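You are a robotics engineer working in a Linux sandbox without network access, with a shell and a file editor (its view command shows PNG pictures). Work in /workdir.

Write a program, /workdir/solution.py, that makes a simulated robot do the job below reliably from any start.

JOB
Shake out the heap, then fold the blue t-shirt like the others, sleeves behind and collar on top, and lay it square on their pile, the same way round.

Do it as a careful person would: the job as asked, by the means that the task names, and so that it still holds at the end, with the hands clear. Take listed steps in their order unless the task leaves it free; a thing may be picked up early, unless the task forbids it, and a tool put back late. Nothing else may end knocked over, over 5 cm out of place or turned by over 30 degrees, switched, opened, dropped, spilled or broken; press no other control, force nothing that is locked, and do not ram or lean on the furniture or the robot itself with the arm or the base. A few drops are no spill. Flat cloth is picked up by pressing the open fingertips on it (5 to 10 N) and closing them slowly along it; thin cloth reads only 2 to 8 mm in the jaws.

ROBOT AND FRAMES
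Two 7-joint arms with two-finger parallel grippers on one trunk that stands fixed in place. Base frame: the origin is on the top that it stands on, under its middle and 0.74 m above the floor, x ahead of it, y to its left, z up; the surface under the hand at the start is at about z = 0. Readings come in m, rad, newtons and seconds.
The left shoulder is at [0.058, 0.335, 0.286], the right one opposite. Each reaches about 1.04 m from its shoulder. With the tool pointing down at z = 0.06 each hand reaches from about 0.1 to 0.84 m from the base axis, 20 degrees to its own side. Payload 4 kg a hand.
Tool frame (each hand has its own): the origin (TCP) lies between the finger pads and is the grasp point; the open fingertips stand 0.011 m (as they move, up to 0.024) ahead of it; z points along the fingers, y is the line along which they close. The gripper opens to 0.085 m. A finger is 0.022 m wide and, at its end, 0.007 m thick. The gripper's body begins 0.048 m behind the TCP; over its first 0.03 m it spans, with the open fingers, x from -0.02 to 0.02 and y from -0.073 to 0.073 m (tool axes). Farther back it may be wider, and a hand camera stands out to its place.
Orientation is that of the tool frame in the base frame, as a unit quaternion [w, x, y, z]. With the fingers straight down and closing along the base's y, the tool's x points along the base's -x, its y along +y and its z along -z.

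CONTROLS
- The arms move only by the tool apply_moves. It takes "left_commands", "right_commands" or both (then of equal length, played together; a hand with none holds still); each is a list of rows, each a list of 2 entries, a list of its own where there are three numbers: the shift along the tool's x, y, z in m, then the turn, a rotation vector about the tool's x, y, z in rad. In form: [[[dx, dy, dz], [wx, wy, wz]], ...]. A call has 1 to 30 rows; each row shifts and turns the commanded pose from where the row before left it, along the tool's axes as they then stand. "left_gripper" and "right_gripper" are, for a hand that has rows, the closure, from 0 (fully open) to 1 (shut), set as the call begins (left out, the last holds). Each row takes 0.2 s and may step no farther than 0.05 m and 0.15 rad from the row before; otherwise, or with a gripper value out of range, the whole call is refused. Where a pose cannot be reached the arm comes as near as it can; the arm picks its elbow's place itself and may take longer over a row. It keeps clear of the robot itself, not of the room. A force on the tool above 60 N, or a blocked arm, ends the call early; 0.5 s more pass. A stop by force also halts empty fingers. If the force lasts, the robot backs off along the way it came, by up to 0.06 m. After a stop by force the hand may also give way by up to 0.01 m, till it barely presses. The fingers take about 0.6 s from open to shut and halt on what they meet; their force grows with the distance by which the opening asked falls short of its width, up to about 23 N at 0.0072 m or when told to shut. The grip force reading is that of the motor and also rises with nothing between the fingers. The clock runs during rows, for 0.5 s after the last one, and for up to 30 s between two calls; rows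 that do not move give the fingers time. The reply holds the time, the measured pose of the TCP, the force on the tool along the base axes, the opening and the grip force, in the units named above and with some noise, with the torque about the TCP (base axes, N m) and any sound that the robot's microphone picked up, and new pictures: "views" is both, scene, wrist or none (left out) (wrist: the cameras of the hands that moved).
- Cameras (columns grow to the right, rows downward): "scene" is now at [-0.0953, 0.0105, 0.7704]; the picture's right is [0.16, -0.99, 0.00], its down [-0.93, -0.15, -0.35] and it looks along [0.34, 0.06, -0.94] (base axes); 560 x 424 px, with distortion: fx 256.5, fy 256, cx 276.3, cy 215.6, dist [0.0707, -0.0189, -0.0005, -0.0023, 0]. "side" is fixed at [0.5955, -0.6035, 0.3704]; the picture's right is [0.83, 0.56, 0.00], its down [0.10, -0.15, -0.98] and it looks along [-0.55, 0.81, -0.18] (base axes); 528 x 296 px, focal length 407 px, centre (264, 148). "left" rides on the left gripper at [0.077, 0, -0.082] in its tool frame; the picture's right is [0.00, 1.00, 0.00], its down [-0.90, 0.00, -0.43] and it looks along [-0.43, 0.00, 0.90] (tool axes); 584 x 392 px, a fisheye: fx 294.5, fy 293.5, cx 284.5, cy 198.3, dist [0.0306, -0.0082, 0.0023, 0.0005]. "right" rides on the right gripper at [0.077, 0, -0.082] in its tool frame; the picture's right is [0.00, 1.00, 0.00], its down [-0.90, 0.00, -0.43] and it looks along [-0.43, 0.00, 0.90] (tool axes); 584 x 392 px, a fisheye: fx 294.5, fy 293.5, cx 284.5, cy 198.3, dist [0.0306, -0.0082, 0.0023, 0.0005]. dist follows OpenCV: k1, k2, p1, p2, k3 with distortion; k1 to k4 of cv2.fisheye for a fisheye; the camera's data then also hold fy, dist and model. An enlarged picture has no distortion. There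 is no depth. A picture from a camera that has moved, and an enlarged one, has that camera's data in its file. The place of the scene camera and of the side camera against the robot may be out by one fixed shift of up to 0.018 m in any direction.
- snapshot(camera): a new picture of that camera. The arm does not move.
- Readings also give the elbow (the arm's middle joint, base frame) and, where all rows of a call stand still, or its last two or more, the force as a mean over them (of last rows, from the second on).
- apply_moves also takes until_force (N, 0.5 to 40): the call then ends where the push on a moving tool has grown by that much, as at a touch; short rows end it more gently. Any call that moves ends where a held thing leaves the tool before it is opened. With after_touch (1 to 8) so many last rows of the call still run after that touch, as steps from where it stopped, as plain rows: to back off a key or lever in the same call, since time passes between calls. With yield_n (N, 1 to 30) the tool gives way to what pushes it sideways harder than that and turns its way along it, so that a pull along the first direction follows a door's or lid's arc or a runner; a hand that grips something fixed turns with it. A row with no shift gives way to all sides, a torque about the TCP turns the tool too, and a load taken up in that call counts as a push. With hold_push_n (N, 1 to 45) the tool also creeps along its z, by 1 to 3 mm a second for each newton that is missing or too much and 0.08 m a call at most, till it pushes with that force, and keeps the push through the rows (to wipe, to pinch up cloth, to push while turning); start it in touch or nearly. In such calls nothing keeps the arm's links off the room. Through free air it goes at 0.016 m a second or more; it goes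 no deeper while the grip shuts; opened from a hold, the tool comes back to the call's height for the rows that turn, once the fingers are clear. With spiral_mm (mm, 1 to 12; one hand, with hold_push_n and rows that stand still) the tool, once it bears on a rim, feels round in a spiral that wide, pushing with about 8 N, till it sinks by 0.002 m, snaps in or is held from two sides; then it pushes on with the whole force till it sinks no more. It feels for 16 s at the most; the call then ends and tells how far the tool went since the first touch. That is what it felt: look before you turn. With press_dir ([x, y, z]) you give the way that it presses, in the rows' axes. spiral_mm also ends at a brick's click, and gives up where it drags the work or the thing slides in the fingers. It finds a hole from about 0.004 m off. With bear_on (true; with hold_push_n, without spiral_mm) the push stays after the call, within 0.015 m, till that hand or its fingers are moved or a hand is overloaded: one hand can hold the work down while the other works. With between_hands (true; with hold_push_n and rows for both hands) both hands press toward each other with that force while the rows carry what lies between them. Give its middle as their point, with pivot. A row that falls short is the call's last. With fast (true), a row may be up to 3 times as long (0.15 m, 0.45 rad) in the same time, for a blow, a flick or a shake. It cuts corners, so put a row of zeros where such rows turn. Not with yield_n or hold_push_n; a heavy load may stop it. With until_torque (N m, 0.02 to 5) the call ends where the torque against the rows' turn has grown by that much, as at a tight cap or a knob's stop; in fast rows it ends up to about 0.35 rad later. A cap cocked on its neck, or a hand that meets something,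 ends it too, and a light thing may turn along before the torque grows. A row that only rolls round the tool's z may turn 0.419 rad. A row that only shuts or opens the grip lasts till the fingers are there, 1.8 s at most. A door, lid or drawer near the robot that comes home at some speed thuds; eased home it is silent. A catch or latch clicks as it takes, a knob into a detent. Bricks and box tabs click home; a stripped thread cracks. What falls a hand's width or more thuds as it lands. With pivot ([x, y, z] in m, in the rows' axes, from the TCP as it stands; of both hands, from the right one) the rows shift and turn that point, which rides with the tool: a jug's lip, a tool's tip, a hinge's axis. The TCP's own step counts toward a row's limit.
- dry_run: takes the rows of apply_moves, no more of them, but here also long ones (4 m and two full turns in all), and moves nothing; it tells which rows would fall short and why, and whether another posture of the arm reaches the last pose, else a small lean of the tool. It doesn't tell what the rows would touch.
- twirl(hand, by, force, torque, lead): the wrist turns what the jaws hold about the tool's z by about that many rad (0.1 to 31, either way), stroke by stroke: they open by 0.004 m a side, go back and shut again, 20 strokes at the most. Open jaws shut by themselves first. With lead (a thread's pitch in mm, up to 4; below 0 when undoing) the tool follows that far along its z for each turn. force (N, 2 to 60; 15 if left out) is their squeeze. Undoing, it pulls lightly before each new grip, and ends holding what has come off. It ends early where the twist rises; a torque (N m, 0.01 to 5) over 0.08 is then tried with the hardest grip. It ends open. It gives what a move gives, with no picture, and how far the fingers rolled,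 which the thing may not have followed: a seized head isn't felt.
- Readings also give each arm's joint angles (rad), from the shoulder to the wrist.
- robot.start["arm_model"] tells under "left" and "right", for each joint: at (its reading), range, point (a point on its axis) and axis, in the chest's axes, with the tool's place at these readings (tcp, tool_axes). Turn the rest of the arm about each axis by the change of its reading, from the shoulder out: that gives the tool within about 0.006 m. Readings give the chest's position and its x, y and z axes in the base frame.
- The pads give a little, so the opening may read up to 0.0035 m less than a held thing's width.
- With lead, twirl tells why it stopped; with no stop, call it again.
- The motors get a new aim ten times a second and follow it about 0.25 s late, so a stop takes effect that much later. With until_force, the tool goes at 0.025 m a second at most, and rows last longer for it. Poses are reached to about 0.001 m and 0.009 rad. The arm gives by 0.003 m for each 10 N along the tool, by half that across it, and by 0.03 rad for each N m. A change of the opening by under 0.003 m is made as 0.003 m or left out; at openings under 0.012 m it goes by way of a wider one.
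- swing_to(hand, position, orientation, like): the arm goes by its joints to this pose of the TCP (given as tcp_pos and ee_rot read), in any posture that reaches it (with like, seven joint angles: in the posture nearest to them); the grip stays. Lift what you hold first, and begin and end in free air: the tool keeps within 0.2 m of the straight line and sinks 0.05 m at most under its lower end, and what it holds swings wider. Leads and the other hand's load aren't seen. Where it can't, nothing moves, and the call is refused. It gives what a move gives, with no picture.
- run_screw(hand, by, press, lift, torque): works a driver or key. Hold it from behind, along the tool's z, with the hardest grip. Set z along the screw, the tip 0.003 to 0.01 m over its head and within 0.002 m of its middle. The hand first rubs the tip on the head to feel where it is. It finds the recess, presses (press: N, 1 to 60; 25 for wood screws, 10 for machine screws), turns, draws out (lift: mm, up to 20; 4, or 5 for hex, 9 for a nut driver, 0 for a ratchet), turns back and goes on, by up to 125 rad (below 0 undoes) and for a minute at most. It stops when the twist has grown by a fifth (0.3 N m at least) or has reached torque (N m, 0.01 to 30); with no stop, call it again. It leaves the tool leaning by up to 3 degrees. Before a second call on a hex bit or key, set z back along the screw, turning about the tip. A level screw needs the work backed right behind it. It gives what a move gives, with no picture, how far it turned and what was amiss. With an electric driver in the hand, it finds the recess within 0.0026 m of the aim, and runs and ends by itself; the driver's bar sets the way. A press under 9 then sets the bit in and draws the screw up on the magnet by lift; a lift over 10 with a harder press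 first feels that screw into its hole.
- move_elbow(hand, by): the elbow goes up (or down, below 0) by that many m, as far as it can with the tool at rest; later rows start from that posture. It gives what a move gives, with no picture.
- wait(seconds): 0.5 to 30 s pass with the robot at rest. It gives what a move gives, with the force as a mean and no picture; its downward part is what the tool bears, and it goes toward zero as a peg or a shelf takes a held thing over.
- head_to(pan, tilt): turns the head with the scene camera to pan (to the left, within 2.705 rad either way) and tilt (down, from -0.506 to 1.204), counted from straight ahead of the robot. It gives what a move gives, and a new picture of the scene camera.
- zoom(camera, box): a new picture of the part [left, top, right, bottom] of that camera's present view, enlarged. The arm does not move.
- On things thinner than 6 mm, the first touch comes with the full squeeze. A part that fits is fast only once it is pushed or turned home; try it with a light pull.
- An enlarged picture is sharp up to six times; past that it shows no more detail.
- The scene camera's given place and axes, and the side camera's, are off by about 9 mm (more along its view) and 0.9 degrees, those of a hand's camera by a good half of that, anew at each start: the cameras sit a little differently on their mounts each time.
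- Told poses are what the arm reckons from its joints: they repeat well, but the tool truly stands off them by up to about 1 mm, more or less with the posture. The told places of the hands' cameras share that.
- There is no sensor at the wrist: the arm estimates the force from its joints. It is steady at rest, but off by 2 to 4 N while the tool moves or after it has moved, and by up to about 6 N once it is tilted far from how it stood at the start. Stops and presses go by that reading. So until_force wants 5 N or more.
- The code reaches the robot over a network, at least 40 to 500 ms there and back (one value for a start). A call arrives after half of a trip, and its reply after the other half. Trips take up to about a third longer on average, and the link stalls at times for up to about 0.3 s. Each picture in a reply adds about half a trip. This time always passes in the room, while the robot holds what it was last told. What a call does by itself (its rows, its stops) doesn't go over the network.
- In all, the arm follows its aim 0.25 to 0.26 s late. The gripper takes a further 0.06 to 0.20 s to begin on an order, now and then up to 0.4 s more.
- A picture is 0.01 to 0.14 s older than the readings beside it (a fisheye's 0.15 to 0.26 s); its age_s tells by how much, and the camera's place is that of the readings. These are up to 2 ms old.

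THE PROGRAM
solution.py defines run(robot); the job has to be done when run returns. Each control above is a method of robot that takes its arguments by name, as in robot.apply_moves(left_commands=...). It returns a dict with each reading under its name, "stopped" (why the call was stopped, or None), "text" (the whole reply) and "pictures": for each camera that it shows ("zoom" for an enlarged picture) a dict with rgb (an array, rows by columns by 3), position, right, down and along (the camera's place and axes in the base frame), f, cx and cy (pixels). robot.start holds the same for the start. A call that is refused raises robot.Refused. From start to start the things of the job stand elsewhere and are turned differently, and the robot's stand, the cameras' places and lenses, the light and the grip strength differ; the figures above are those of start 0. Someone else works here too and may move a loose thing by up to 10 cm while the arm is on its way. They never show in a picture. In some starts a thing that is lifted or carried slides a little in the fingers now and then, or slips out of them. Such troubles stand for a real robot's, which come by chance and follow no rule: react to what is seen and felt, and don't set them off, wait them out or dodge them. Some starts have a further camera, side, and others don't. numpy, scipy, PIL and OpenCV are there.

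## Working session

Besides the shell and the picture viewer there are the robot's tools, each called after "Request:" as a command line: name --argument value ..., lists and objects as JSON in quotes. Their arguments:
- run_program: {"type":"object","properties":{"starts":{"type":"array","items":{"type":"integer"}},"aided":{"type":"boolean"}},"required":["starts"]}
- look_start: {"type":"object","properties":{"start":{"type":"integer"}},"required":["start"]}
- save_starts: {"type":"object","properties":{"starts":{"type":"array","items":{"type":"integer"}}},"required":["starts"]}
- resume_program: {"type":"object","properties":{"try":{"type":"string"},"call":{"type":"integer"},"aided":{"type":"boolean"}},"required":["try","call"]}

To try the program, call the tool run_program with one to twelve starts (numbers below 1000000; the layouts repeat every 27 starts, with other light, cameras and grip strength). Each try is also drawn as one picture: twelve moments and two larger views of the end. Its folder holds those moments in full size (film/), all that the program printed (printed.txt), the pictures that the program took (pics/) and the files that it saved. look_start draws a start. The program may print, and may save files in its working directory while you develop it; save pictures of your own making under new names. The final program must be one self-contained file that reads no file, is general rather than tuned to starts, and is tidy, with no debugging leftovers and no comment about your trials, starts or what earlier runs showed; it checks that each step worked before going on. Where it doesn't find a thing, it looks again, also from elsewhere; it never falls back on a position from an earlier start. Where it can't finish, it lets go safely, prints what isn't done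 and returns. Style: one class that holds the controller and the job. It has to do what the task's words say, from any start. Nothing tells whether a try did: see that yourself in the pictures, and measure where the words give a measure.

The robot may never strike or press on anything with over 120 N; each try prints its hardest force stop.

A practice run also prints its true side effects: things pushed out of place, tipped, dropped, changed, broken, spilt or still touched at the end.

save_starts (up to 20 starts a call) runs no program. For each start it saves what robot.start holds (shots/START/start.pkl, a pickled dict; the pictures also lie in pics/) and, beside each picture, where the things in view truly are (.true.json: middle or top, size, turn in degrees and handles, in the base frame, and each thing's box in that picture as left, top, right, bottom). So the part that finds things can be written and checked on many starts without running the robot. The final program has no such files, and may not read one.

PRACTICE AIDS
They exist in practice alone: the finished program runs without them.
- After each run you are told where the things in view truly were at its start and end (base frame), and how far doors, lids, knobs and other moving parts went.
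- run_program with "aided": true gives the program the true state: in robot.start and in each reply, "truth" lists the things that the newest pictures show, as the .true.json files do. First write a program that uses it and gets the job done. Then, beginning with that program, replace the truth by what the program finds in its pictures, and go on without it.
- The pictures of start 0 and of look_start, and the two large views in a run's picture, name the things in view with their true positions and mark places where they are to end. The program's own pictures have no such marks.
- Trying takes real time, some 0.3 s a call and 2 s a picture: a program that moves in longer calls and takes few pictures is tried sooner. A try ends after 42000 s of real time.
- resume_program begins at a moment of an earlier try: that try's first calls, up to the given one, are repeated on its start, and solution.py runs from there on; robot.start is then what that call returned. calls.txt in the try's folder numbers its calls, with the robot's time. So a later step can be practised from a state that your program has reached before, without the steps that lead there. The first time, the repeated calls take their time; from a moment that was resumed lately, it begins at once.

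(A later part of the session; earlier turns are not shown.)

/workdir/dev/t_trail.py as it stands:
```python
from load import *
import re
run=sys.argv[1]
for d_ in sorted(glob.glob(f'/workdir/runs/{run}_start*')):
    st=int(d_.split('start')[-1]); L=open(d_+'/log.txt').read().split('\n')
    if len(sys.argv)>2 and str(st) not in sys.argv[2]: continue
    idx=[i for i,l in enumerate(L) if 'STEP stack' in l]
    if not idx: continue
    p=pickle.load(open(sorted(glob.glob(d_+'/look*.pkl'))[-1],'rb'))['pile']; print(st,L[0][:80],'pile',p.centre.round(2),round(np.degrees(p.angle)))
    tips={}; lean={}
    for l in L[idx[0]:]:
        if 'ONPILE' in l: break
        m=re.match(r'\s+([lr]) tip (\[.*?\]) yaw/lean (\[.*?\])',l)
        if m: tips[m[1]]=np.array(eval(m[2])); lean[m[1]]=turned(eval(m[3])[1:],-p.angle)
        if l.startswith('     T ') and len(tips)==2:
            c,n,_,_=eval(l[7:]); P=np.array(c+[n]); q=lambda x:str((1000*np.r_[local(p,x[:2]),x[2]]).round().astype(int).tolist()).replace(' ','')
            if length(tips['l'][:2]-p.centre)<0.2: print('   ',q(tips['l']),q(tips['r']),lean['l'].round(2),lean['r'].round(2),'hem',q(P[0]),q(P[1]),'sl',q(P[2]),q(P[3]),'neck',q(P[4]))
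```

View /tmp/a.png

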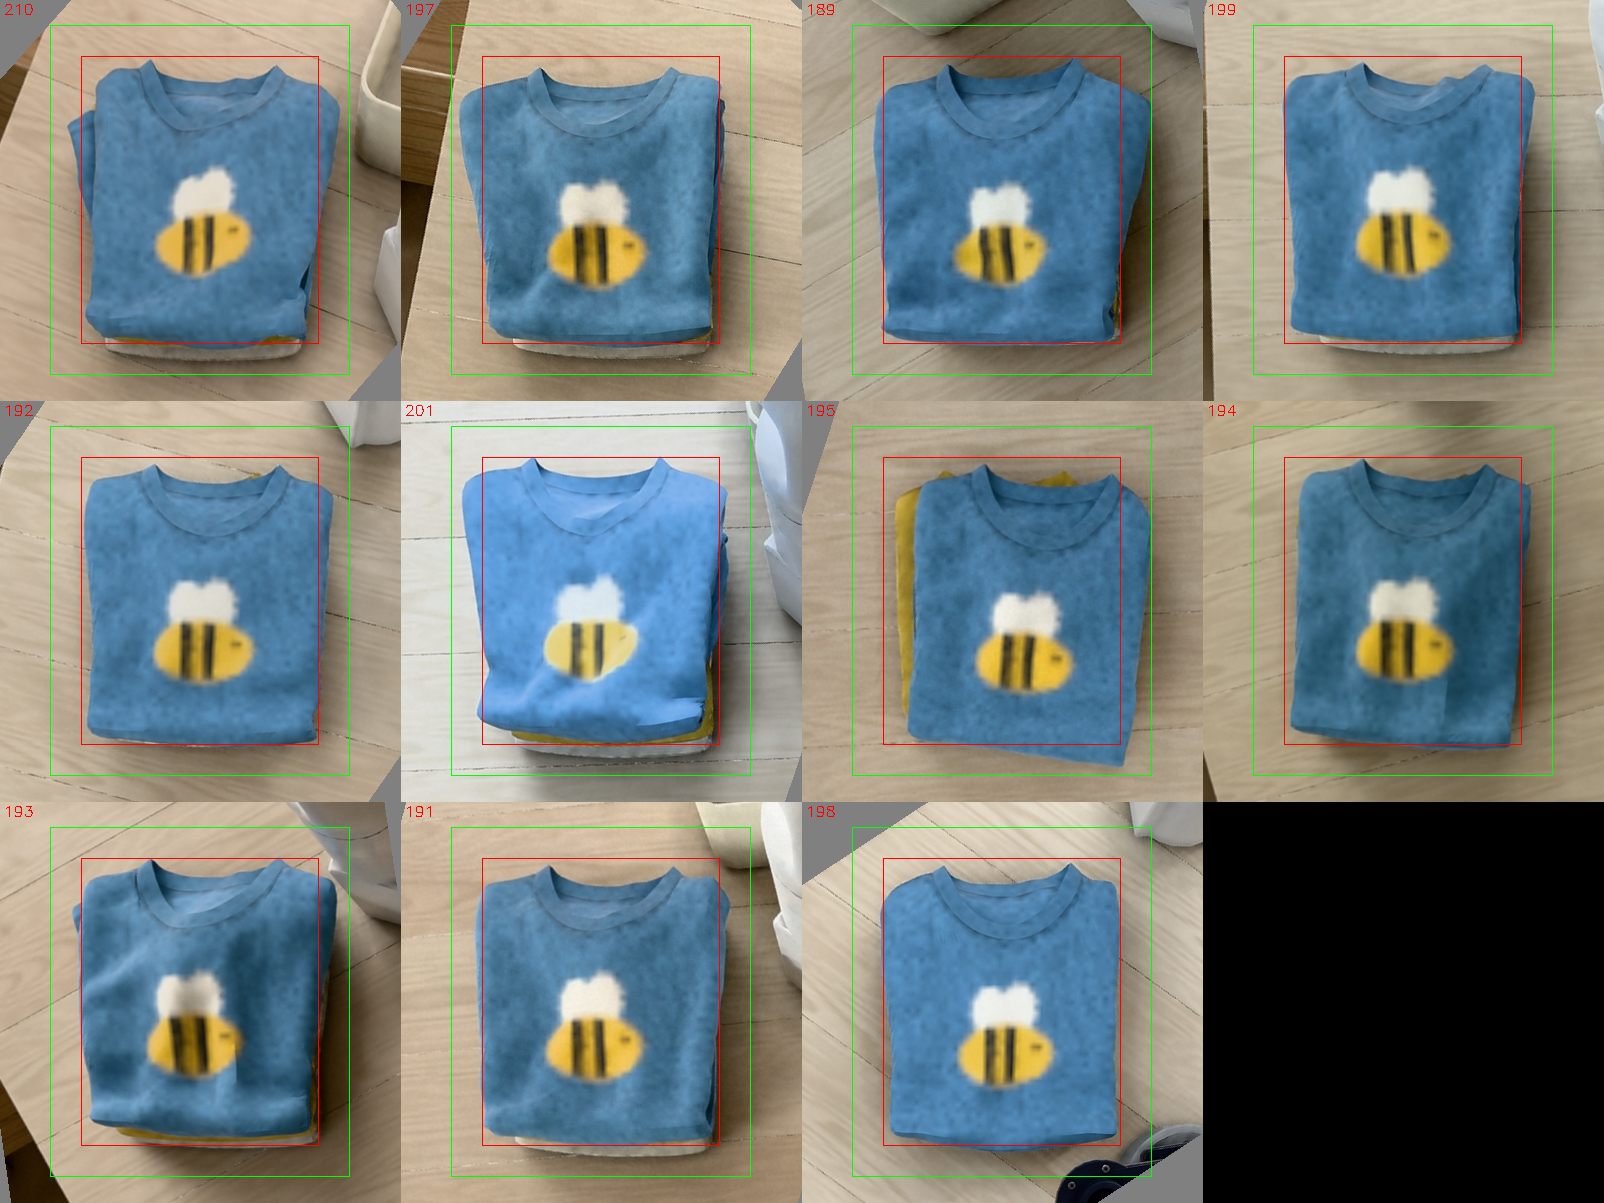

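```bash
cd /workdir/dev; export OMP_NUM_THREADS=1; python3 t_trail.py 020; cat t_true.py; grep -h "hang_up" ../runs/0{16,20}_start*/log.txt | grep -v STOP | grep "apply_moves\[8\] hang" | awk '{print $7}' | cut -d/ -f1 | sort -n | tr '\n' ' '
```

```text
189 {'TOES': (1, 1, 0.7, 0.3, 0, 0), 'TOE_IN': 0.3} pile [-0.16  0.42] 15
    [-39,-117,269] [14,-223,271] [-0.16  0.25] [ 0.34 -0.45] hem [-30,-156,88] [-7,-212,81] sl [-9,-166,129] [-39,-184,150] neck [12,-153,77]
    [70,57,269] [68,-62,271] [-0.3   0.23] [-0.31 -0.56] hem [73,24,85] [71,-50,77] sl [77,-1,121] [46,1,146] neck [97,-9,79]
    [70,57,269] [68,-62,271] [-0.3   0.23] [-0.31 -0.56] hem [73,24,85] [71,-51,77] sl [76,-1,121] [46,1,146] neck [97,-9,79]
    [100,60,237] [98,-57,237] [-0.36  0.2 ] [-0.47 -0.53] hem [103,31,52] [98,-52,43] sl [102,-1,83] [75,9,112] neck [118,-6,47]
    [-45,63,120] [-45,-63,120] [-0.39  0.08] [-0.15 -0.37] hem [90,34,53] [91,-55,44] sl [71,-7,43] [30,0,53] neck [122,-3,29]
    [-90,64,58] [-89,-64,59] [-0.32  0.  ] [-0.04 -0.36] hem [77,35,48] [81,-54,49] sl [64,0,46] [23,-2,50] neck [103,-2,43]
    [-116,59,72] [-116,-68,70] [-0.33 -0.  ] [-0.   -0.36] hem [77,35,47] [82,-54,48] sl [64,0,45] [24,-2,50] neck [103,-2,43]
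191 {'TOES': (1, 1, 0.7, 0.3, 0, 0), 'TOE_IN': 0.3} pile [-0.11  0.44] 39
    [-93,1,272] [-84,-118,268] [-0.08  0.4 ] [-0.24 -0.43] hem [-107,-37,87] [-126,-79,95] sl [-115,-65,138] [-131,-54,158] neck [-58,-50,84]
    [55,60,271] [54,-58,267] [-0.28  0.29] [-0.75 -0.33] hem [61,38,82] [32,-20,88] sl [34,-3,136] [22,13,150] neck [88,-2,82]
    [55,60,271] [54,-58,267] [-0.28  0.29] [-0.75 -0.33] hem [59,38,82] [37,-20,87] sl [34,-1,136] [24,13,150] neck [90,-2,82]
    [55,60,271] [54,-58,267] [-0.28  0.29] [-0.75 -0.33] hem [56,38,82] [34,-20,87] sl [32,-2,136] [22,13,150] neck [88,-2,82]
    [98,63,237] [95,-52,236] [-0.42  0.29] [-0.8  -0.25] hem [103,42,47] [76,-23,55] sl [77,0,104] [68,14,115] neck [131,-4,50]
    [-44,64,120] [-45,-63,119] [-0.46  0.23] [-0.53 -0.22] hem [98,35,50] [70,-19,46] sl [27,-10,49] [14,5,48] neck [123,-5,40]
    [-88,65,58] [-87,-65,59] [-0.37  0.12] [-0.4  -0.14] hem [83,39,49] [66,-19,57] sl [25,-11,48] [14,7,47] neck [98,-5,45]
    [-117,65,71] [-117,-64,71] [-0.37  0.13] [-0.37 -0.14] hem [83,39,48] [68,-18,56] sl [25,-12,48] [14,7,47] neck [98,-5,43]
    [-143,-57,271] [-122,-176,270] [-0.12  0.39] [ 0.04 -0.42] hem [83,39,48] [68,-18,56] sl [25,-12,48] [14,7,47] neck [98,-5,43]
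192 {} pile [-0.16  0.24] 60
    [21,-140,268] [41,-268,270] [-0.1   0.19] [ 0.04 -0.49] hem [19,-165,84] [34,-239,92] sl [11,-219,142] [0,-208,149] neck [71,-203,82]
    [88,57,269] [91,-72,270] [-0.12  0.18] [-0.35 -0.51] hem [80,34,83] [76,-38,91] sl [61,-20,143] [51,-5,148] neck [116,-19,81]
    [88,57,269] [91,-72,270] [-0.12  0.18] [-0.35 -0.51] hem [84,35,83] [85,-36,91] sl [65,-19,142] [55,-4,147] neck [126,-17,82]
    [88,57,269] [91,-72,270] [-0.12  0.18] [-0.35 -0.51] hem [86,35,83] [88,-35,91] sl [66,-20,141] [56,-5,147] neck [129,-17,83]
    [102,64,236] [99,-64,236] [-0.3   0.19] [-0.47 -0.5 ] hem [103,41,50] [94,-26,57] sl [76,-10,109] [69,6,114] neck [134,-10,50]
    [-44,64,119] [-43,-64,121] [-0.44  0.21] [-0.05 -0.48] hem [102,44,50] [80,-26,50] sl [25,-7,61] [18,6,52] neck [121,-8,37]
    [-88,65,58] [-88,-66,58] [-0.39  0.12] [ 0.11 -0.41] hem [82,41,61] [67,-28,59] sl [10,-8,57] [6,7,53] neck [96,-9,44]
    [-113,67,72] [-112,-64,71] [-0.37  0.11] [ 0.18 -0.38] hem [84,41,59] [67,-27,56] sl [10,-8,57] [6,7,53] neck [98,-8,44]
193 {} pile [-0.1   0.45] 16
    [-53,-14,270] [-30,-130,270] [-0.29  0.22] [-0.03 -0.51] hem [-33,-28,77] [-23,-92,89] sl [-52,-91,123] [-58,-59,151] neck [7,-48,86]
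    [62,77,270] [63,-40,270] [-0.45  0.17] [-0.61 -0.48] hem [90,75,77] [83,-4,87] sl [54,5,122] [57,32,147] neck [117,23,86]
    [62,77,270] [63,-40,270] [-0.45  0.17] [-0.61 -0.48] hem [77,73,75] [72,-4,86] sl [45,5,123] [50,33,147] neck [103,21,83]
    [62,77,270] [63,-40,270] [-0.45  0.17] [-0.61 -0.48] hem [77,73,75] [72,-4,86] sl [45,5,123] [51,33,147] neck [103,21,83]
    [94,69,237] [88,-42,237] [-0.58  0.19] [-0.73 -0.41] hem [115,67,44] [93,-17,52] sl [72,0,89] [80,27,114] neck [121,8,50]
    [-44,59,120] [-44,-59,119] [-0.57  0.2 ] [-0.37 -0.52] hem [102,80,48] [96,-24,49] sl [43,-3,46] [29,18,49] neck [121,0,33]
    [-87,60,58] [-87,-61,60] [-0.43  0.13] [-0.28 -0.43] hem [92,72,51] [83,-28,54] sl [39,-2,46] [17,19,47] neck [102,-5,45]
    [-117,60,72] [-117,-62,70] [-0.42  0.14] [-0.23 -0.46] hem [93,72,50] [84,-28,53] sl [39,-2,46] [17,19,47] neck [102,-5,43]
194 {'FOLD_INSET': 0.034, 'TOE_IN': 0.2} pile [-0.16  0.23] 29
    [94,-111,270] [163,-197,271] [-0.28  0.24] [ 0.27 -0.25] hem [114,-130,89] [112,-191,99] sl [115,-180,139] [106,-165,148] neck [165,-129,85]
    [103,51,270] [104,-59,271] [-0.18  0.36] [ 0.06 -0.39] hem [100,20,89] [67,-21,99] sl [75,-14,139] [76,5,148] neck [139,-11,85]
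    [103,51,270] [104,-59,271] [-0.18  0.36] [ 0.06 -0.39] hem [105,21,89] [71,-21,99] sl [78,-14,139] [80,3,147] neck [146,-9,86]
    [103,55,236] [103,-55,236] [-0.34  0.37] [-0.08 -0.37] hem [108,26,55] [81,-17,61] sl [82,-11,103] [79,9,112] neck [146,-4,53]
    [-45,56,120] [-44,-55,120] [-0.42  0.37] [ 0.25 -0.36] hem [88,33,45] [57,-25,47] sl [29,-17,55] [18,10,46] neck [119,-11,31]
    [-88,57,59] [-89,-56,59] [-0.39  0.29] [ 0.32 -0.28] hem [83,34,54] [50,-26,57] sl [19,-17,53] [14,7,47] neck [96,-14,43]
    [-114,56,70] [-113,-55,71] [-0.4   0.29] [ 0.39 -0.26] hem [83,34,53] [51,-26,56] sl [20,-18,53] [14,7,47] neck [98,-14,43]
195 {'TOES': (1, 1, 0.7, 0.3, 0, 0), 'TOE_IN': 0.3} pile [-0.24  0.16] 42
    [104,53,271] [104,-66,270] [-0.17  0.27] [ 0.14 -0.57] hem [91,31,88] [85,-36,93] sl [84,-20,141] [83,13,144] neck [156,0,87]
    [104,53,271] [104,-66,270] [-0.17  0.27] [ 0.14 -0.57] hem [93,31,88] [84,-36,92] sl [86,-19,140] [84,13,144] neck [158,1,87]
    [104,53,271] [104,-66,270] [-0.17  0.27] [ 0.14 -0.57] hem [96,31,88] [86,-36,92] sl [86,-19,140] [85,13,143] neck [160,1,88]
    [103,60,236] [104,-60,237] [-0.38  0.28] [ 0.07 -0.57] hem [97,36,52] [91,-29,58] sl [88,-14,106] [87,18,108] neck [163,7,55]
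    [-44,62,118] [-44,-62,119] [-0.4   0.08] [ 0.45 -0.37] hem [85,41,50] [47,-52,46] sl [26,-15,58] [26,21,46] neck [120,1,32]
    [-88,64,59] [-89,-65,58] [-0.37 -0.01] [ 0.54 -0.24] hem [82,43,51] [40,-57,50] sl [21,-18,57] [23,20,46] neck [99,-7,43]
    [-115,66,71] [-113,-61,70] [-0.36 -0.01] [ 0.59 -0.24] hem [81,41,50] [39,-61,50] sl [19,-20,56] [22,19,46] neck [93,-17,43]
197 {'FOLD_INSET': 0.018, 'TOE_IN': 0.3} pile [-0.14  0.46] 56
    [-113,8,270] [-120,-129,268] [-0.04  0.34] [-0.3  -0.35] hem [-95,-5,84] [-121,-108,78] sl [-123,-78,137] [-130,-56,145] neck [-67,-62,86]
    [74,83,269] [74,-53,266] [-0.41  0.21] [-0.79 -0.23] hem [75,72,76] [56,-41,73] sl [58,-11,133] [50,18,142] neck [94,9,82]
    [74,83,269] [74,-53,266] [-0.41  0.21] [-0.79 -0.23] hem [85,72,77] [70,-41,73] sl [67,-9,132] [57,18,140] neck [107,9,83]
    [74,83,269] [74,-53,266] [-0.41  0.21] [-0.79 -0.23] hem [84,72,77] [69,-41,73] sl [65,-10,132] [56,18,140] neck [105,9,83]
    [101,69,236] [99,-66,235] [-0.44  0.21] [-0.82 -0.19] hem [128,59,46] [100,-57,43] sl [99,-25,100] [94,3,106] neck [145,-6,54]
    [-46,70,120] [-45,-69,119] [-0.41  0.35] [-0.55 -0.35] hem [107,65,46] [96,-57,46] sl [42,-26,46] [32,2,46] neck [115,-8,43]
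    [-88,71,58] [-88,-71,58] [-0.38  0.25] [-0.41 -0.25] hem [94,68,49] [91,-56,48] sl [39,-25,46] [28,1,46] neck [97,-1,43]
    [-119,71,72] [-118,-71,71] [-0.42  0.23] [-0.41 -0.24] hem [95,67,48] [91,-56,47] sl [39,-25,46] [28,1,46] neck [98,-2,43]
198 {'FOLD_INSET': 0.034, 'TOE_IN': 0.2} pile [-0.13  0.17] 81
    [31,-130,269] [3,-235,270] [-0.03  0.39] [-0.1  -0.36] hem [14,-153,85] [9,-210,83] sl [26,-195,160] [3,-190,148] neck [65,-199,85]
    [94,54,269] [93,-54,270] [-0.21  0.35] [-0.42 -0.37] hem [85,31,84] [100,-32,81] sl [100,-9,157] [76,-11,146] neck [139,-7,86]
    [94,54,269] [93,-54,270] [-0.21  0.35] [-0.42 -0.37] hem [85,33,84] [101,-30,81] sl [99,-8,157] [76,-11,146] neck [141,-7,86]
    [94,54,269] [93,-54,270] [-0.21  0.35] [-0.42 -0.37] hem [85,33,84] [101,-30,81] sl [99,-8,157] [76,-12,146] neck [141,-7,86]
    [102,56,236] [102,-55,236] [-0.34  0.36] [-0.51 -0.35] hem [101,32,50] [116,-29,48] sl [112,-7,124] [89,-10,112] neck [153,-5,54]
    [-44,56,120] [-44,-54,121] [-0.41  0.37] [-0.11 -0.37] hem [98,33,51] [97,-40,53] sl [41,-4,65] [32,-10,46] neck [118,-10,39]
    [-88,57,58] [-88,-57,58] [-0.34  0.29] [ 0.11 -0.26] hem [83,33,60] [85,-35,55] sl [27,-1,65] [28,-11,46] neck [97,-5,43]
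    [-108,65,72] [-107,-45,72] [-0.28  0.29] [ 0.17 -0.24] hem [82,34,59] [86,-35,54] sl [27,-1,65] [28,-11,46] neck [99,-5,43]
199 {'FOLD_INSET': 0.034, 'TOE_IN': 0.2} pile [-0.13  0.44] 43
    [-110,-18,268] [-101,-129,269] [-0.04  0.36] [-0.11 -0.38] hem [-132,-48,90] [-128,-102,89] sl [-134,-86,146] [-130,-59,138] neck [-63,-81,81]
    [73,50,268] [77,-61,268] [-0.27  0.27] [-0.76 -0.32] hem [68,31,86] [70,-34,85] sl [62,-16,142] [64,14,134] neck [127,-24,84]
    [73,50,268] [77,-61,268] [-0.27  0.27] [-0.76 -0.32] hem [71,31,86] [69,-34,85] sl [62,-16,142] [64,13,134] neck [125,-25,84]
    [73,50,268] [77,-61,268] [-0.27  0.27] [-0.76 -0.32] hem [70,31,86] [67,-34,85] sl [60,-16,142] [63,14,134] neck [123,-25,84]
    [99,56,236] [98,-54,235] [-0.4   0.28] [-0.77 -0.29] hem [90,37,54] [87,-26,52] sl [81,-8,109] [82,21,103] neck [136,-16,50]
    [-42,55,120] [-43,-54,120] [-0.43  0.37] [-0.47 -0.37] hem [93,35,48] [89,-30,52] sl [30,-11,47] [35,20,48] neck [124,-19,36]
    [-86,57,58] [-87,-57,58] [-0.38  0.29] [-0.35 -0.29] hem [82,36,62] [80,-31,60] sl [31,-12,47] [30,22,49] neck [98,-11,43]
    [-117,56,71] [-116,-58,71] [-0.41  0.28] [-0.32 -0.29] hem [83,37,60] [80,-31,60] sl [31,-12,47] [31,21,49] neck [98,-11,43]
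201 {'FOLD_INSET': 0.018, 'TOE_IN': 0.3} pile [-0.1   0.44] 43
    [-121,17,269] [-116,-120,267] [-0.06  0.34] [-0.21 -0.37] hem [-110,-6,75] [-108,-104,80] sl [-117,-81,120] [-122,-33,132] neck [-73,-43,77]
    [57,84,269] [53,-51,265] [-0.28  0.25] [-0.78 -0.25] hem [68,69,73] [52,-42,73] sl [49,-17,114] [49,41,129] neck [91,22,74]
    [57,84,269] [53,-51,265] [-0.28  0.25] [-0.78 -0.25] hem [63,68,73] [50,-43,74] sl [47,-18,114] [47,40,129] neck [89,20,74]
    [57,84,269] [53,-51,265] [-0.28  0.25] [-0.78 -0.25] hem [61,68,72] [47,-42,74] sl [45,-17,114] [45,41,129] neck [87,20,74]
    [94,76,236] [91,-54,236] [-0.42  0.28] [-0.82 -0.13] hem [101,55,43] [76,-57,45] sl [80,-29,84] [80,32,97] neck [121,8,43]
    [-43,68,119] [-43,-67,121] [-0.42  0.36] [-0.5  -0.36] hem [96,60,46] [81,-63,45] sl [50,-41,47] [36,23,46] neck [125,3,36]
    [-86,69,59] [-88,-71,58] [-0.38  0.25] [-0.37 -0.25] hem [89,58,56] [72,-63,47] sl [47,-40,49] [34,24,47] neck [105,5,43]
    [-117,69,71] [-115,-70,71] [-0.42  0.25] [-0.41 -0.25] hem [90,59,55] [72,-63,45] sl [47,-41,48] [34,24,47] neck [106,6,43]
210 {} pile [-0.1   0.46] 66
    [-136,54,269] [-150,-63,268] [-0.06  0.37] [-0.34 -0.34] hem [-154,44,81] [-169,-47,93] sl [-162,-37,123] [-165,13,143] neck [-132,-3,79]
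    [53,84,269] [50,-32,270] [-0.31  0.22] [-0.81 -0.18] hem [67,88,80] [55,-26,87] sl [58,-13,118] [54,40,137] neck [100,17,82]
    [53,84,269] [50,-32,270] [-0.31  0.22] [-0.81 -0.18] hem [53,89,78] [41,-23,87] sl [46,-12,118] [44,40,137] neck [83,17,79]
    [53,84,269] [50,-32,270] [-0.31  0.22] [-0.81 -0.18] hem [52,89,78] [40,-23,87] sl [46,-12,118] [44,40,137] neck [82,17,79]
    [101,64,236] [100,-50,234] [-0.43  0.21] [-0.84 -0.08] hem [108,70,45] [91,-43,50] sl [97,-32,82] [94,20,103] neck [130,2,45]
    [-44,59,119] [-44,-59,120] [-0.28  0.36] [-0.6  -0.26] hem [89,70,51] [75,-40,47] sl [50,-42,48] [37,11,52] neck [125,-8,39]
    [-89,61,59] [-88,-61,58] [-0.26  0.28] [-0.46 -0.24] hem [80,73,47] [70,-41,49] sl [46,-42,48] [27,13,52] neck [102,-7,44]
    [-119,61,70] [-119,-61,72] [-0.35  0.28] [-0.43 -0.25] hem [80,72,46] [70,-41,48] sl [46,-42,48] [28,12,52] neck [103,-8,43]
from load import *
run=sys.argv[1]; E=[]
for fn in sorted(glob.glob(f'/workdir/runs/{run}_start*')):
    N=[n for n in sorted(glob.glob(fn+'/look*.pkl'))]; D=[pickle.load(open(n,'rb')) for n in N]
    for d in D:
        T={t['name']:t for t in d['truth']}; b=T['blue t-shirt']
        if b['centre'][0]>0.05: continue
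        y=T['folded yellow t-shirt']; P=box(y['centre'][:2],np.radians(y['yaw']+90),(0.1145,0.0945)); p=d['pile']; P.angle=p.angle+wrap(2*(P.angle-p.angle))/2
        e=[*local(P,p.centre)*1000,np.degrees(p.angle-P.angle)]; E.append(e)
        c=local(P,np.array(b['corners'])[:,:2]); r=local(P,d['rim']); 
        print(fn[-3:],'pile err',np.round(e,1),'size',y['size'],'corners',(1000*c[np.lexsort((c[:,1],c[:,0]>0))]).round().astype(int).tolist(),'neck',(1000*local(P,np.array(b['neck'][:2]))).round(),'rim',(1000*r.min(0)).round(),(1000*r.max(0)).round(),'top',b['top_z'])
print(np.mean(E,0),np.std(E,0))
55 57 58 60 67 69 70 71 77 78 79 80 84 85 92 92 95 95 102 103 105 109 110 117 118 118 119 121 126 126 127 127 127 128 131 133 137 137 138 139 140 146 155 157 166 168 169 169 170 173 174 175 182 184 186 187 190 195 201 201 206 217 224 228 230 242 243 245 267 269 269 274 302 312 317 
```

```bash
cd /workdir/dev; grep -n "STEP stack" -A130 ../runs/020_start195/log.txt | grep -v "stops so far" | cut -c1-200
```

```text
344:  STEP stack
345-117 head_to[] turn_head<locate_pile<stack clock 303.7 real 15/5770 
346-118 snapshot[] picture<turn_head<locate_pile clock None real 3/5773 
347-119 zoom[] enlarged<locate_pile<stack clock None real 4/5777 
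348-120 head_to[] turn_head<stack<attempt clock 307.3 real 15/5792 
349-121 snapshot[] picture<turn_head<stack clock None real 4/5796 
350-  PLAN cost 87 strain 19.5 handicap 0 stacking_plan of 6 4.9s clear {'rlean': '53@18', 'smooth': 17}
351-  DENSE stacking_plan -0.003 5 20
352-122 swing_to[] swing<set_out<pinch clock 319.3 real 49/5849 
353-     l tip [0.3305, 0.5396, 0.2299] yaw/lean [1.55, 0.01, -0.13] F [1.5, 0.3, -1.7] gap 0.0205 0.1 [0.1, 0.1, 0.7, 2.0, 0.1, 1.0, 2.2]
354-123 swing_to[] swing<set_out<pinch clock 330.2 real 43/5892 
355-     r tip [0.3305, -0.5399, 0.2295] yaw/lean [4.99, 0.05, 0.05] F [-0.6, 0.3, -0.6] gap 0.02 0.0 [-0.5, 0.2, 0.1, 1.9, 0.1, 1.1, 2.4]
356-124 apply_moves[19] follow<follow<set_out clock 335.5 real 24/5916 
357-     l tip [0.2147, -0.1493, 0.1883] yaw/lean [-0.21, -0.03, 0.05] F [1.4, 1.3, -1.0] gap 0.0605 0.1 [1.2, 0.5, -0.1, 1.5, 0.1, 1.1, 2.0]
358-     r tip [0.4412, -0.2375, 0.1904] yaw/lean [5.97, 0.18, -0.02] F [-1.3, -0.2, -1.9] gap 0.06 0.0 [-0.0, 0.4, -0.3, 1.6, 0.1, 1.2, 2.5]
359-125 apply_moves[6] follow<follow<pinch clock 337.6 real 10/5926 
360-     l tip [0.2778, -0.2265, 0.1524] yaw/lean [0.48, -0.08, 0.09] F [-1.8, 2.2, -2.2] gap 0.0605 0.1 [1.3, 0.7, 0.1, 1.3, -0.1, 1.1, 1.5]
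361-     r tip [0.3806, -0.161, 0.1517] yaw/lean [6.78, 0.25, 0.2] F [-0.5, 0.0, 0.0] gap 0.06 0.1 [0.2, 0.6, -0.5, 1.7, 0.3, 1.3, 2.8]
362-126 apply_moves[3] follow<follow<pinch clock 339.8 real 10/5936 
363-     l tip [0.2779, -0.2271, 0.0418] yaw/lean [0.57, 0.01, 0.0] F [0.8, 0.0, -1.0] gap 0.0605 0.1 [1.2, 0.9, 0.1, 1.2, -0.1, 1.0, 1.4]
364-     r tip [0.3797, -0.1617, 0.0422] yaw/lean [6.81, 0.25, 0.15] F [0.5, -0.4, 0.7] gap 0.06 0.1 [0.2, 0.8, -0.5, 1.8, 0.4, 1.0, 2.8]
365-127 apply_moves[2] follow<follow<pinch clock 341.8 real 50/5987 
366-     l tip [0.2771, -0.2277, 0.0037] yaw/lean [0.58, -0.0, 0.0] F [-0.7, -0.2, -0.9] gap 0.0605 0.0 [1.3, 1.0, 0.1, 1.3, -0.1, 0.9, 1.4]
367-     r tip [0.38, -0.161, 0.0047] yaw/lean [6.85, 0.25, 0.16] F [-0.5, -0.4, 0.6] gap 0.06 0.0 [0.2, 0.8, -0.5, 1.8, 0.4, 0.9, 2.8]
368-128 apply_moves[3] pinch<stack<attempt clock 343.1 real 63/6050 
369-     l tip [0.2771, -0.229, -0.0014] yaw/lean [0.58, -0.0, 0.0] F [-1.0, 1.6, 7.1] gap 0.0607 1.8 [1.3, 1.0, 0.1, 1.3, -0.1, 0.9, 1.4]
370-     r tip [0.3791, -0.1613, 0.0019] yaw/lean [6.85, 0.24, 0.15] F [0.9, -0.9, 6.2] gap 0.0605 0.9 [0.2, 0.8, -0.5, 1.8, 0.4, 0.9, 2.8]
371-     T ([[0.41, -0.39, 0.002], [0.465, -0.35, 0.003], [0.329, -0.055, 0.001], [0.193, -0.126, 0.001]], [0.213, -0.009, 0.006], 0.51, 0.024)
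372-129 apply_moves[4] pinch<stack<attempt clock 345.4 real 143/6193 
373-     l tip [0.2616, -0.2069, 0.0042] yaw/lean [0.58, -0.01, 0.01] F [-0.6, 0.6, 12.0] gap 0.008 19.5 [1.3, 0.9, 0.1, 1.4, -0.1, 0.8, 1.4]
374-     r tip [0.3643, -0.1363, 0.0065] yaw/lean [6.85, 0.24, 0.16] F [0.7, -2.6, 13.3] gap 0.0071 27.6 [0.3, 0.8, -0.5, 1.8, 0.4, 0.9, 2.7]
375-     T ([[0.376, -0.351, 0.002], [0.445, -0.295, 0.003], [0.327, -0.05, 0.001], [0.192, -0.128, 0.001]], [0.21, -0.01, 0.002], 0.46, 0.035)
376-130 apply_moves[7] follow<follow<stack clock 348.3 real 182/6375 
377-     l tip [0.214, -0.124, 0.1386] yaw/lean [0.57, -0.18, -0.09] F [0.5, 0.8, -2.0] gap 0.0069 24.5 [1.5, 0.6, 0.2, 1.6, 0.1, 1.0, 1.2]
378-     r tip [0.314, -0.0632, 0.1411] yaw/lean [6.86, 0.44, 0.19] F [0.4, -0.3, 0.2] gap 0.0069 26.3 [0.3, 0.8, -0.7, 1.5, 0.2, 1.4, 2.7]
379-     T ([[0.269, -0.194, 0.002], [0.335, -0.152, 0.002], [0.29, -0.103, 0.012], [0.265, -0.117, 0.012]], [0.209, -0.001, 0.002], 0.25, 0.17)
380-131 apply_moves[6] follow<follow<stack clock 350.6 real 136/6511 
381-     l tip [0.1824, -0.0751, 0.2629] yaw/lean [0.55, -0.3, -0.06] F [1.3, 0.7, -2.7] gap 0.0069 24.5 [1.7, 0.3, 0.3, 1.6, 0.2, 1.3, 1.1]
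382-     r tip [0.2809, -0.0136, 0.2652] yaw/lean [6.83, 0.53, 0.2] F [0.4, -0.7, -2.4] gap 0.0069 26.3 [0.4, 0.7, -0.7, 1.2, 0.1, 1.8, 2.6]
383-     T ([[0.221, -0.083, 0.085], [0.257, -0.059, 0.089], [0.247, -0.053, 0.138], [0.225, -0.069, 0.138]], [0.201, 0.01, 0.083], 0.1, 0.294)
384-  MISS 0.007 drift 0.04 {'left': [1.8, 0.3, 0.3, 1.6, 0.2, 1.3, 1.1], 'right': [0.4, 0.7, -0.7, 1.2, 0.1, 1.9, 2.6]}
385-132 apply_moves[8] follow<follow<stack clock 353.3 real 152/6663 
386-     l tip [0.1287, 0.0877, 0.2705] yaw/lean [-0.12, -0.31, -0.06] F [0.8, 0.0, -3.1] gap 0.0069 25.0 [1.8, -0.1, 0.1, 2.0, 0.3, 1.3, 1.5]
387-     r tip [0.2467, 0.0688, 0.2698] yaw/lean [6.13, 0.56, -0.11] F [0.8, 0.3, -1.3] gap 0.0069 25.8 [0.5, 0.6, -0.6, 1.3, -0.2, 1.5, 2.1]
388-     T ([[0.162, 0.084, 0.091], [0.209, 0.067, 0.092], [0.197, 0.07, 0.139], [0.169, 0.073, 0.143]], [0.198, 0.152, 0.094], 0.1, 0.301)
389-133 apply_moves[8] follow<follow<stack clock 356.8 real 204/6866 
390-     l tip [0.0028, 0.1786, 0.2704] yaw/lean [-0.43, -0.33, -0.03] F [-0.2, 0.6, -2.1] gap 0.0069 24.2 [2.1, -0.1, -0.3, 2.1, 0.2, 1.4, 1.2]
391-     r tip [0.1105, 0.1304, 0.2693] yaw/lean [5.84, 0.54, -0.18] F [1.1, -0.1, -0.7] gap 0.0069 26.0 [0.7, 0.5, -0.6, 1.5, -0.4, 1.2, 1.6]
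392-     T ([[0.016, 0.155, 0.088], [0.071, 0.127, 0.092], [0.059, 0.134, 0.14], [0.029, 0.144, 0.144]], [0.072, 0.206, 0.087], 0.1, 0.301)
393-134 apply_moves[8] follow<follow<stack clock 359.6 real 163/7029 
394-     l tip [-0.1949, 0.2682, 0.271] yaw/lean [-0.86, -0.31, 0.09] F [-0.4, 0.4, -2.2] gap 0.0069 24.2 [2.5, 0.2, -0.6, 1.8, 0.2, 1.5, 0.8]
395-     r tip [-0.1157, 0.1796, 0.2704] yaw/lean [5.5, 0.49, -0.33] F [-0.1, -0.7, -0.1] gap 0.0064 25.3 [1.2, 0.4, -0.6, 1.8, -0.4, 0.7, 0.9]
396-     T ([[-0.19, 0.243, 0.088], [-0.149, 0.189, 0.093], [-0.161, 0.2, 0.141], [-0.184, 0.224, 0.144]], [-0.121, 0.263, 0.087], 0.1, 0.301)
397-135 head_to[] turn_head<follow<stack clock 362.6 real 146/7175 
398-     T ([[-0.188, 0.244, 0.088], [-0.15, 0.189, 0.092], [-0.16, 0.202, 0.14], [-0.183, 0.225, 0.144]], [-0.12, 0.265, 0.087], 0.1, 0.301)
399-136 snapshot[] picture<turn_head<follow clock None real 22/7198 
400-     T ([[-0.186, 0.246, 0.088], [-0.149, 0.19, 0.092], [-0.16, 0.202, 0.14], [-0.182, 0.226, 0.143]], [-0.118, 0.267, 0.088], 0.1, 0.301)
401-137 apply_moves[3] follow<follow<stack clock 364.5 real 93/7291 
402-     l tip [-0.1997, 0.2726, 0.236] yaw/lean [-0.84, -0.47, -0.04] F [0.2, 0.2, -2.2] gap 0.0069 24.0 [2.5, 0.4, -0.6, 1.7, 0.2, 1.6, 0.8]
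403-     r tip [-0.1199, 0.1841, 0.2368] yaw/lean [5.44, 0.43, -0.38] F [-0.2, 0.4, -1.1] gap 0.0064 25.5 [1.3, 0.4, -0.5, 1.8, -0.4, 0.5, 0.9]
404-     T ([[-0.189, 0.251, 0.052], [-0.15, 0.198, 0.058], [-0.162, 0.208, 0.106], [-0.184, 0.231, 0.108]], [-0.12, 0.273, 0.055], 0.1, 0.265)
405-138 apply_moves[10] follow<follow<stack clock 367.6 real 194/7485 
406-     l tip [-0.3115, 0.1758, 0.1185] yaw/lean [-0.83, -0.35, -0.21] F [2.4, 1.5, -0.2] gap 0.0064 24.8 [2.4, 0.8, -0.5, 1.4, 0.3, 1.4, 1.0]
407-     r tip [-0.2277, 0.084, 0.119] yaw/lean [5.45, 0.58, 0.03] F [-1.5, 1.1, -0.1] gap 0.0064 24.9 [1.4, 0.7, -0.5, 1.9, -0.5, 0.6, 0.8]
408-     T ([[-0.201, 0.247, 0.05], [-0.167, 0.152, 0.046], [-0.207, 0.165, 0.058], [-0.231, 0.192, 0.046]], [-0.148, 0.24, 0.032], 0.22, 0.145)
409-139 apply_moves[4] follow<follow<stack clock 369.6 real 252/7737 
410-     l tip [-0.3451, 0.1477, 0.0592] yaw/lean [-0.83, -0.27, -0.26] F [2.3, 1.5, -1.7] gap 0.0069 23.9 [2.4, 0.9, -0.5, 1.4, 0.3, 1.3, 1.1]
411-     r tip [-0.2597, 0.0515, 0.0585] yaw/lean [5.47, 0.56, 0.18] F [1.6, 0.0, 3.5] gap 0.0064 25.0 [1.5, 0.8, -0.5, 1.8, -0.4, 0.6, 0.7]
412-     T ([[-0.205, 0.246, 0.051], [-0.169, 0.143, 0.05], [-0.209, 0.16, 0.057], [-0.233, 0.189, 0.046]], [-0.158, 0.22, 0.043], 0.26, 0.083)
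413-140 apply_moves[4] follow<follow<let_go clock 371.9 real 265/8002 
414-     l tip [-0.3658, 0.1312, 0.0708] yaw/lean [-0.83, -0.26, -0.25] F [1.3, 2.1, -1.6] gap 0.0297 0.0 [2.4, 0.9, -0.5, 1.3, 0.3, 1.4, 1.1]
415-     r tip [-0.2798, 0.0379, 0.07] yaw/lean [5.46, 0.6, 0.22] F [0.4, -1.3, -0.2] gap 0.0304 0.0 [1.5, 0.8, -0.5, 1.8, -0.5, 0.7, 0.7]
416-     T ([[-0.204, 0.244, 0.05], [-0.167, 0.14, 0.05], [-0.209, 0.157, 0.056], [-0.233, 0.188, 0.046]], [-0.156, 0.209, 0.043], 0.27, 0.081)
417-141 apply_moves[30] follow<follow<withdraw clock 379.2 real 152/8154 
418-     l tip [0.1833, -0.0741, 0.2446] yaw/lean [0.56, -0.28, -0.09] F [1.3, 1.0, -2.7] gap 0.0297 0.1 [1.7, 0.3, 0.3, 1.6, 0.2, 1.2, 1.1]
419-     r tip [0.2827, -0.0119, 0.2443] yaw/lean [6.84, 0.54, 0.21] F [0.0, 1.0, -0.9] gap 0.0304 0.1 [0.4, 0.8, -0.7, 1.2, 0.1, 1.8, 2.6]
420-142 apply_moves[30] follow<follow<withdraw clock 386.1 real 39/8193 
421-     l tip [0.3285, 0.5431, 0.2284] yaw/lean [1.55, 0.01, -0.13] F [1.4, 1.2, -2.3] gap 0.0297 0.0 [0.2, 0.1, 0.8, 2.0, 0.0, 1.0, 2.2]
422-     r tip [0.331, -0.5398, 0.231] yaw/lean [4.99, 0.05, 0.05] F [-0.8, 1.2, -1.1] gap 0.0304 0.0 [-0.7, 0.2, -0.1, 1.9, 0.1, 1.1, 2.4]
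423-143 head_to[] turn_head<look<look clock 388.7 real 16/8209 
424-144 snapshot[] picture<turn_head<look clock None real 4/8213 
425-  LOOK none
426-145 head_to[] turn_head<look<look clock 391.9 real 17/8230 
427-146 snapshot[] picture<turn_head<look clock None real 4/8234 
428-147 zoom[] enlarged<look<look clock None real 4/8238 
429-  LOOK 6 share 0.29 emblem [-0.26131936  0.11254594] {'name': 'blue t-shirt', 'centre': [-0.253, 0.141, 0.056], 'corners': [[-0.113, 0.144, 0.04], [-0.222, 0.281, 0.058], [-0.375, 0.158, 0.058], [
430-  ONPILE 6
431-148 head_to[] turn_head<restore_basin<work clock 395.7 real 16/8254 
432-149 snapshot[] picture<turn_head<restore_basin clock None real 3/8258 
433-  PLAN cost 5 strain 0.1 handicap 0 basin_plan of 7 0.3s clear {'smooth': 5}
434-  DENSE basin_plan 0.474 7 10
435-  STEP slide_basin
436-150 swing_to[] swing<set_out<slide_basin clock 402.8 real 28/8286 
437-     r tip [0.3307, -0.5402, 0.2299] yaw/lean [3.07, -0.01, -0.11] F [0.5, -0.2, 0.1] gap 0.0304 0.2 [-1.0, 0.2, -0.3, 1.8, -0.0, 1.2, 0.6]
438-151 apply_moves[9] follow<follow<set_out clock 406.2 real 17/8304 
439-     r tip [0.1378, -0.7759, 0.2699] yaw/lean [2.37, -0.01, 0.1] F [-0.1, 0.7, -0.2] gap 0.0504 0.0 [-1.4, 0.3, -0.0, 1.6, 0.0, 1.2, 0.6]
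440-152 wait[] slide_basin<attempt<attempt clock 407.5 real 7/8310 
441-153 snapshot[] picture<slide_basin<attempt clock None real 4/8314 
442-  BASIN right 0.12 0.0691 [ 0.177 -0.741] 135 ([0.177, -0.743, 0.043], -45.0)
443-154 apply_moves[4] follow<follow<slide_basin clock 409.6 real 10/8324 
444-     r tip [0.101, -0.8129, 0.1351] yaw/lean [2.36, -0.01, -0.01] F [0.3, 2.2, 0.6] gap 0.0504 0.1 [-1.5, 0.6, -0.0, 1.6, 0.0, 1.0, 0.7]
445-  BASIN scene 0.12 0.0468 [ 0.176 -0.733] 136 ([0.177, -0.743, 0.043], -45.0)
446-155 apply_moves[4] follow<follow<slide_basin clock 411.4 real 10/8335 
447-     r tip [0.0995, -0.8139, 0.0613] yaw/lean [2.36, 0.0, 0.0] F [-0.6, 1.5, -1.0] gap 0.0504 0.0 [-1.5, 0.7, -0.0, 1.7, 0.0, 0.8, 0.7]
448-156 apply_moves[1] slide_basin<attempt<attempt clock 413.8 real 16/8351 
449-     r tip [0.0998, -0.8146, 0.0615] yaw/lean [2.36, 0.0, 0.0] F [0.2, 0.6, 0.6] gap 0.0039 27.1 [-1.5, 0.7, -0.0, 1.7, 0.0, 0.8, 0.7]
450-157 apply_moves[8] follow<follow<slide_basin clock 416.3 real 20/8371 
451-     r tip [0.2292, -0.6839, 0.0608] yaw/lean [2.35, 0.0, 0.0] F [-2.9, -1.5, 0.8] gap 0.0039 26.8 [-1.1, 0.5, 0.0, 2.0, -0.0, 0.6, 0.3]
452-158 apply_moves[8] follow<follow<slide_basin clock 418.6 real 21/8391 
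453-     r tip [0.3594, -0.5528, 0.0607] yaw/lean [2.36, 0.0, 0.0] F [-1.8, -2.8, 0.3] gap 0.0039 26.4 [-0.6, 0.5, 0.0, 2.1, -0.0, 0.6, -0.1]
454-159 apply_moves[8] follow<follow<slide_basin clock 421.7 real 25/8416 
455-     r tip [0.4897, -0.4246, 0.0623] yaw/lean [2.35, 0.0, -0.0] F [-0.6, 0.6, -1.4] gap 0.0039 26.6 [-0.2, 0.6, 0.0, 1.8, -0.0, 0.7, -0.5]
456-160 apply_moves[4] follow<follow<slide_basin clock 424.1 real 17/8434 
457-     r tip [0.45, -0.3408, 0.0606] yaw/lean [2.55, -0.0, 0.0] F [0.0, -0.2, 0.2] gap 0.0039 26.5 [-0.0, 0.5, -0.0, 2.0, 0.0, 0.6, -0.6]
458-161 apply_moves[6] follow<follow<slide_basin clock 426.3 real 11/8444 
459-     r tip [0.4295, -0.3733, 0.1509] yaw/lean [2.44, 0.0, -0.0] F [1.1, 2.4, -1.9] gap 0.0347 0.0 [-0.1, 0.3, 0.0, 2.0, -0.0, 0.9, -0.6]
460-162 apply_moves[5] follow<follow<slide_basin clock 428.8 real 11/8456 
461-     r tip [0.3298, -0.5394, 0.2293] yaw/lean [1.95, -0.0, 0.07] F [0.5, 0.3, 1.2] gap 0.0347 0.1 [-0.4, 0.1, 0.3, 1.9, 0.0, 1.1, -0.6]
462-163 snapshot[] picture<restore_basin<work clock None real 3/8459 
463-  STEP check_basin
464-  BASIN scene 0.12 0.0705 [ 0.513 -0.252] 147 ([0.516, -0.252, 0.043], -34.0)
465-['basin', '0.19/99/0.00/99', 'ends', '0.65/16/1.35/3', 'hem', '0.99/2/0.99/2', 'tuck', '0.77/2/1.01/7', 'tuck', '0.55/2/1.04/5', '[0.444 0.174]', 'stack', 'on pile True [-0.13  -0.118] [0.108 0.07
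```

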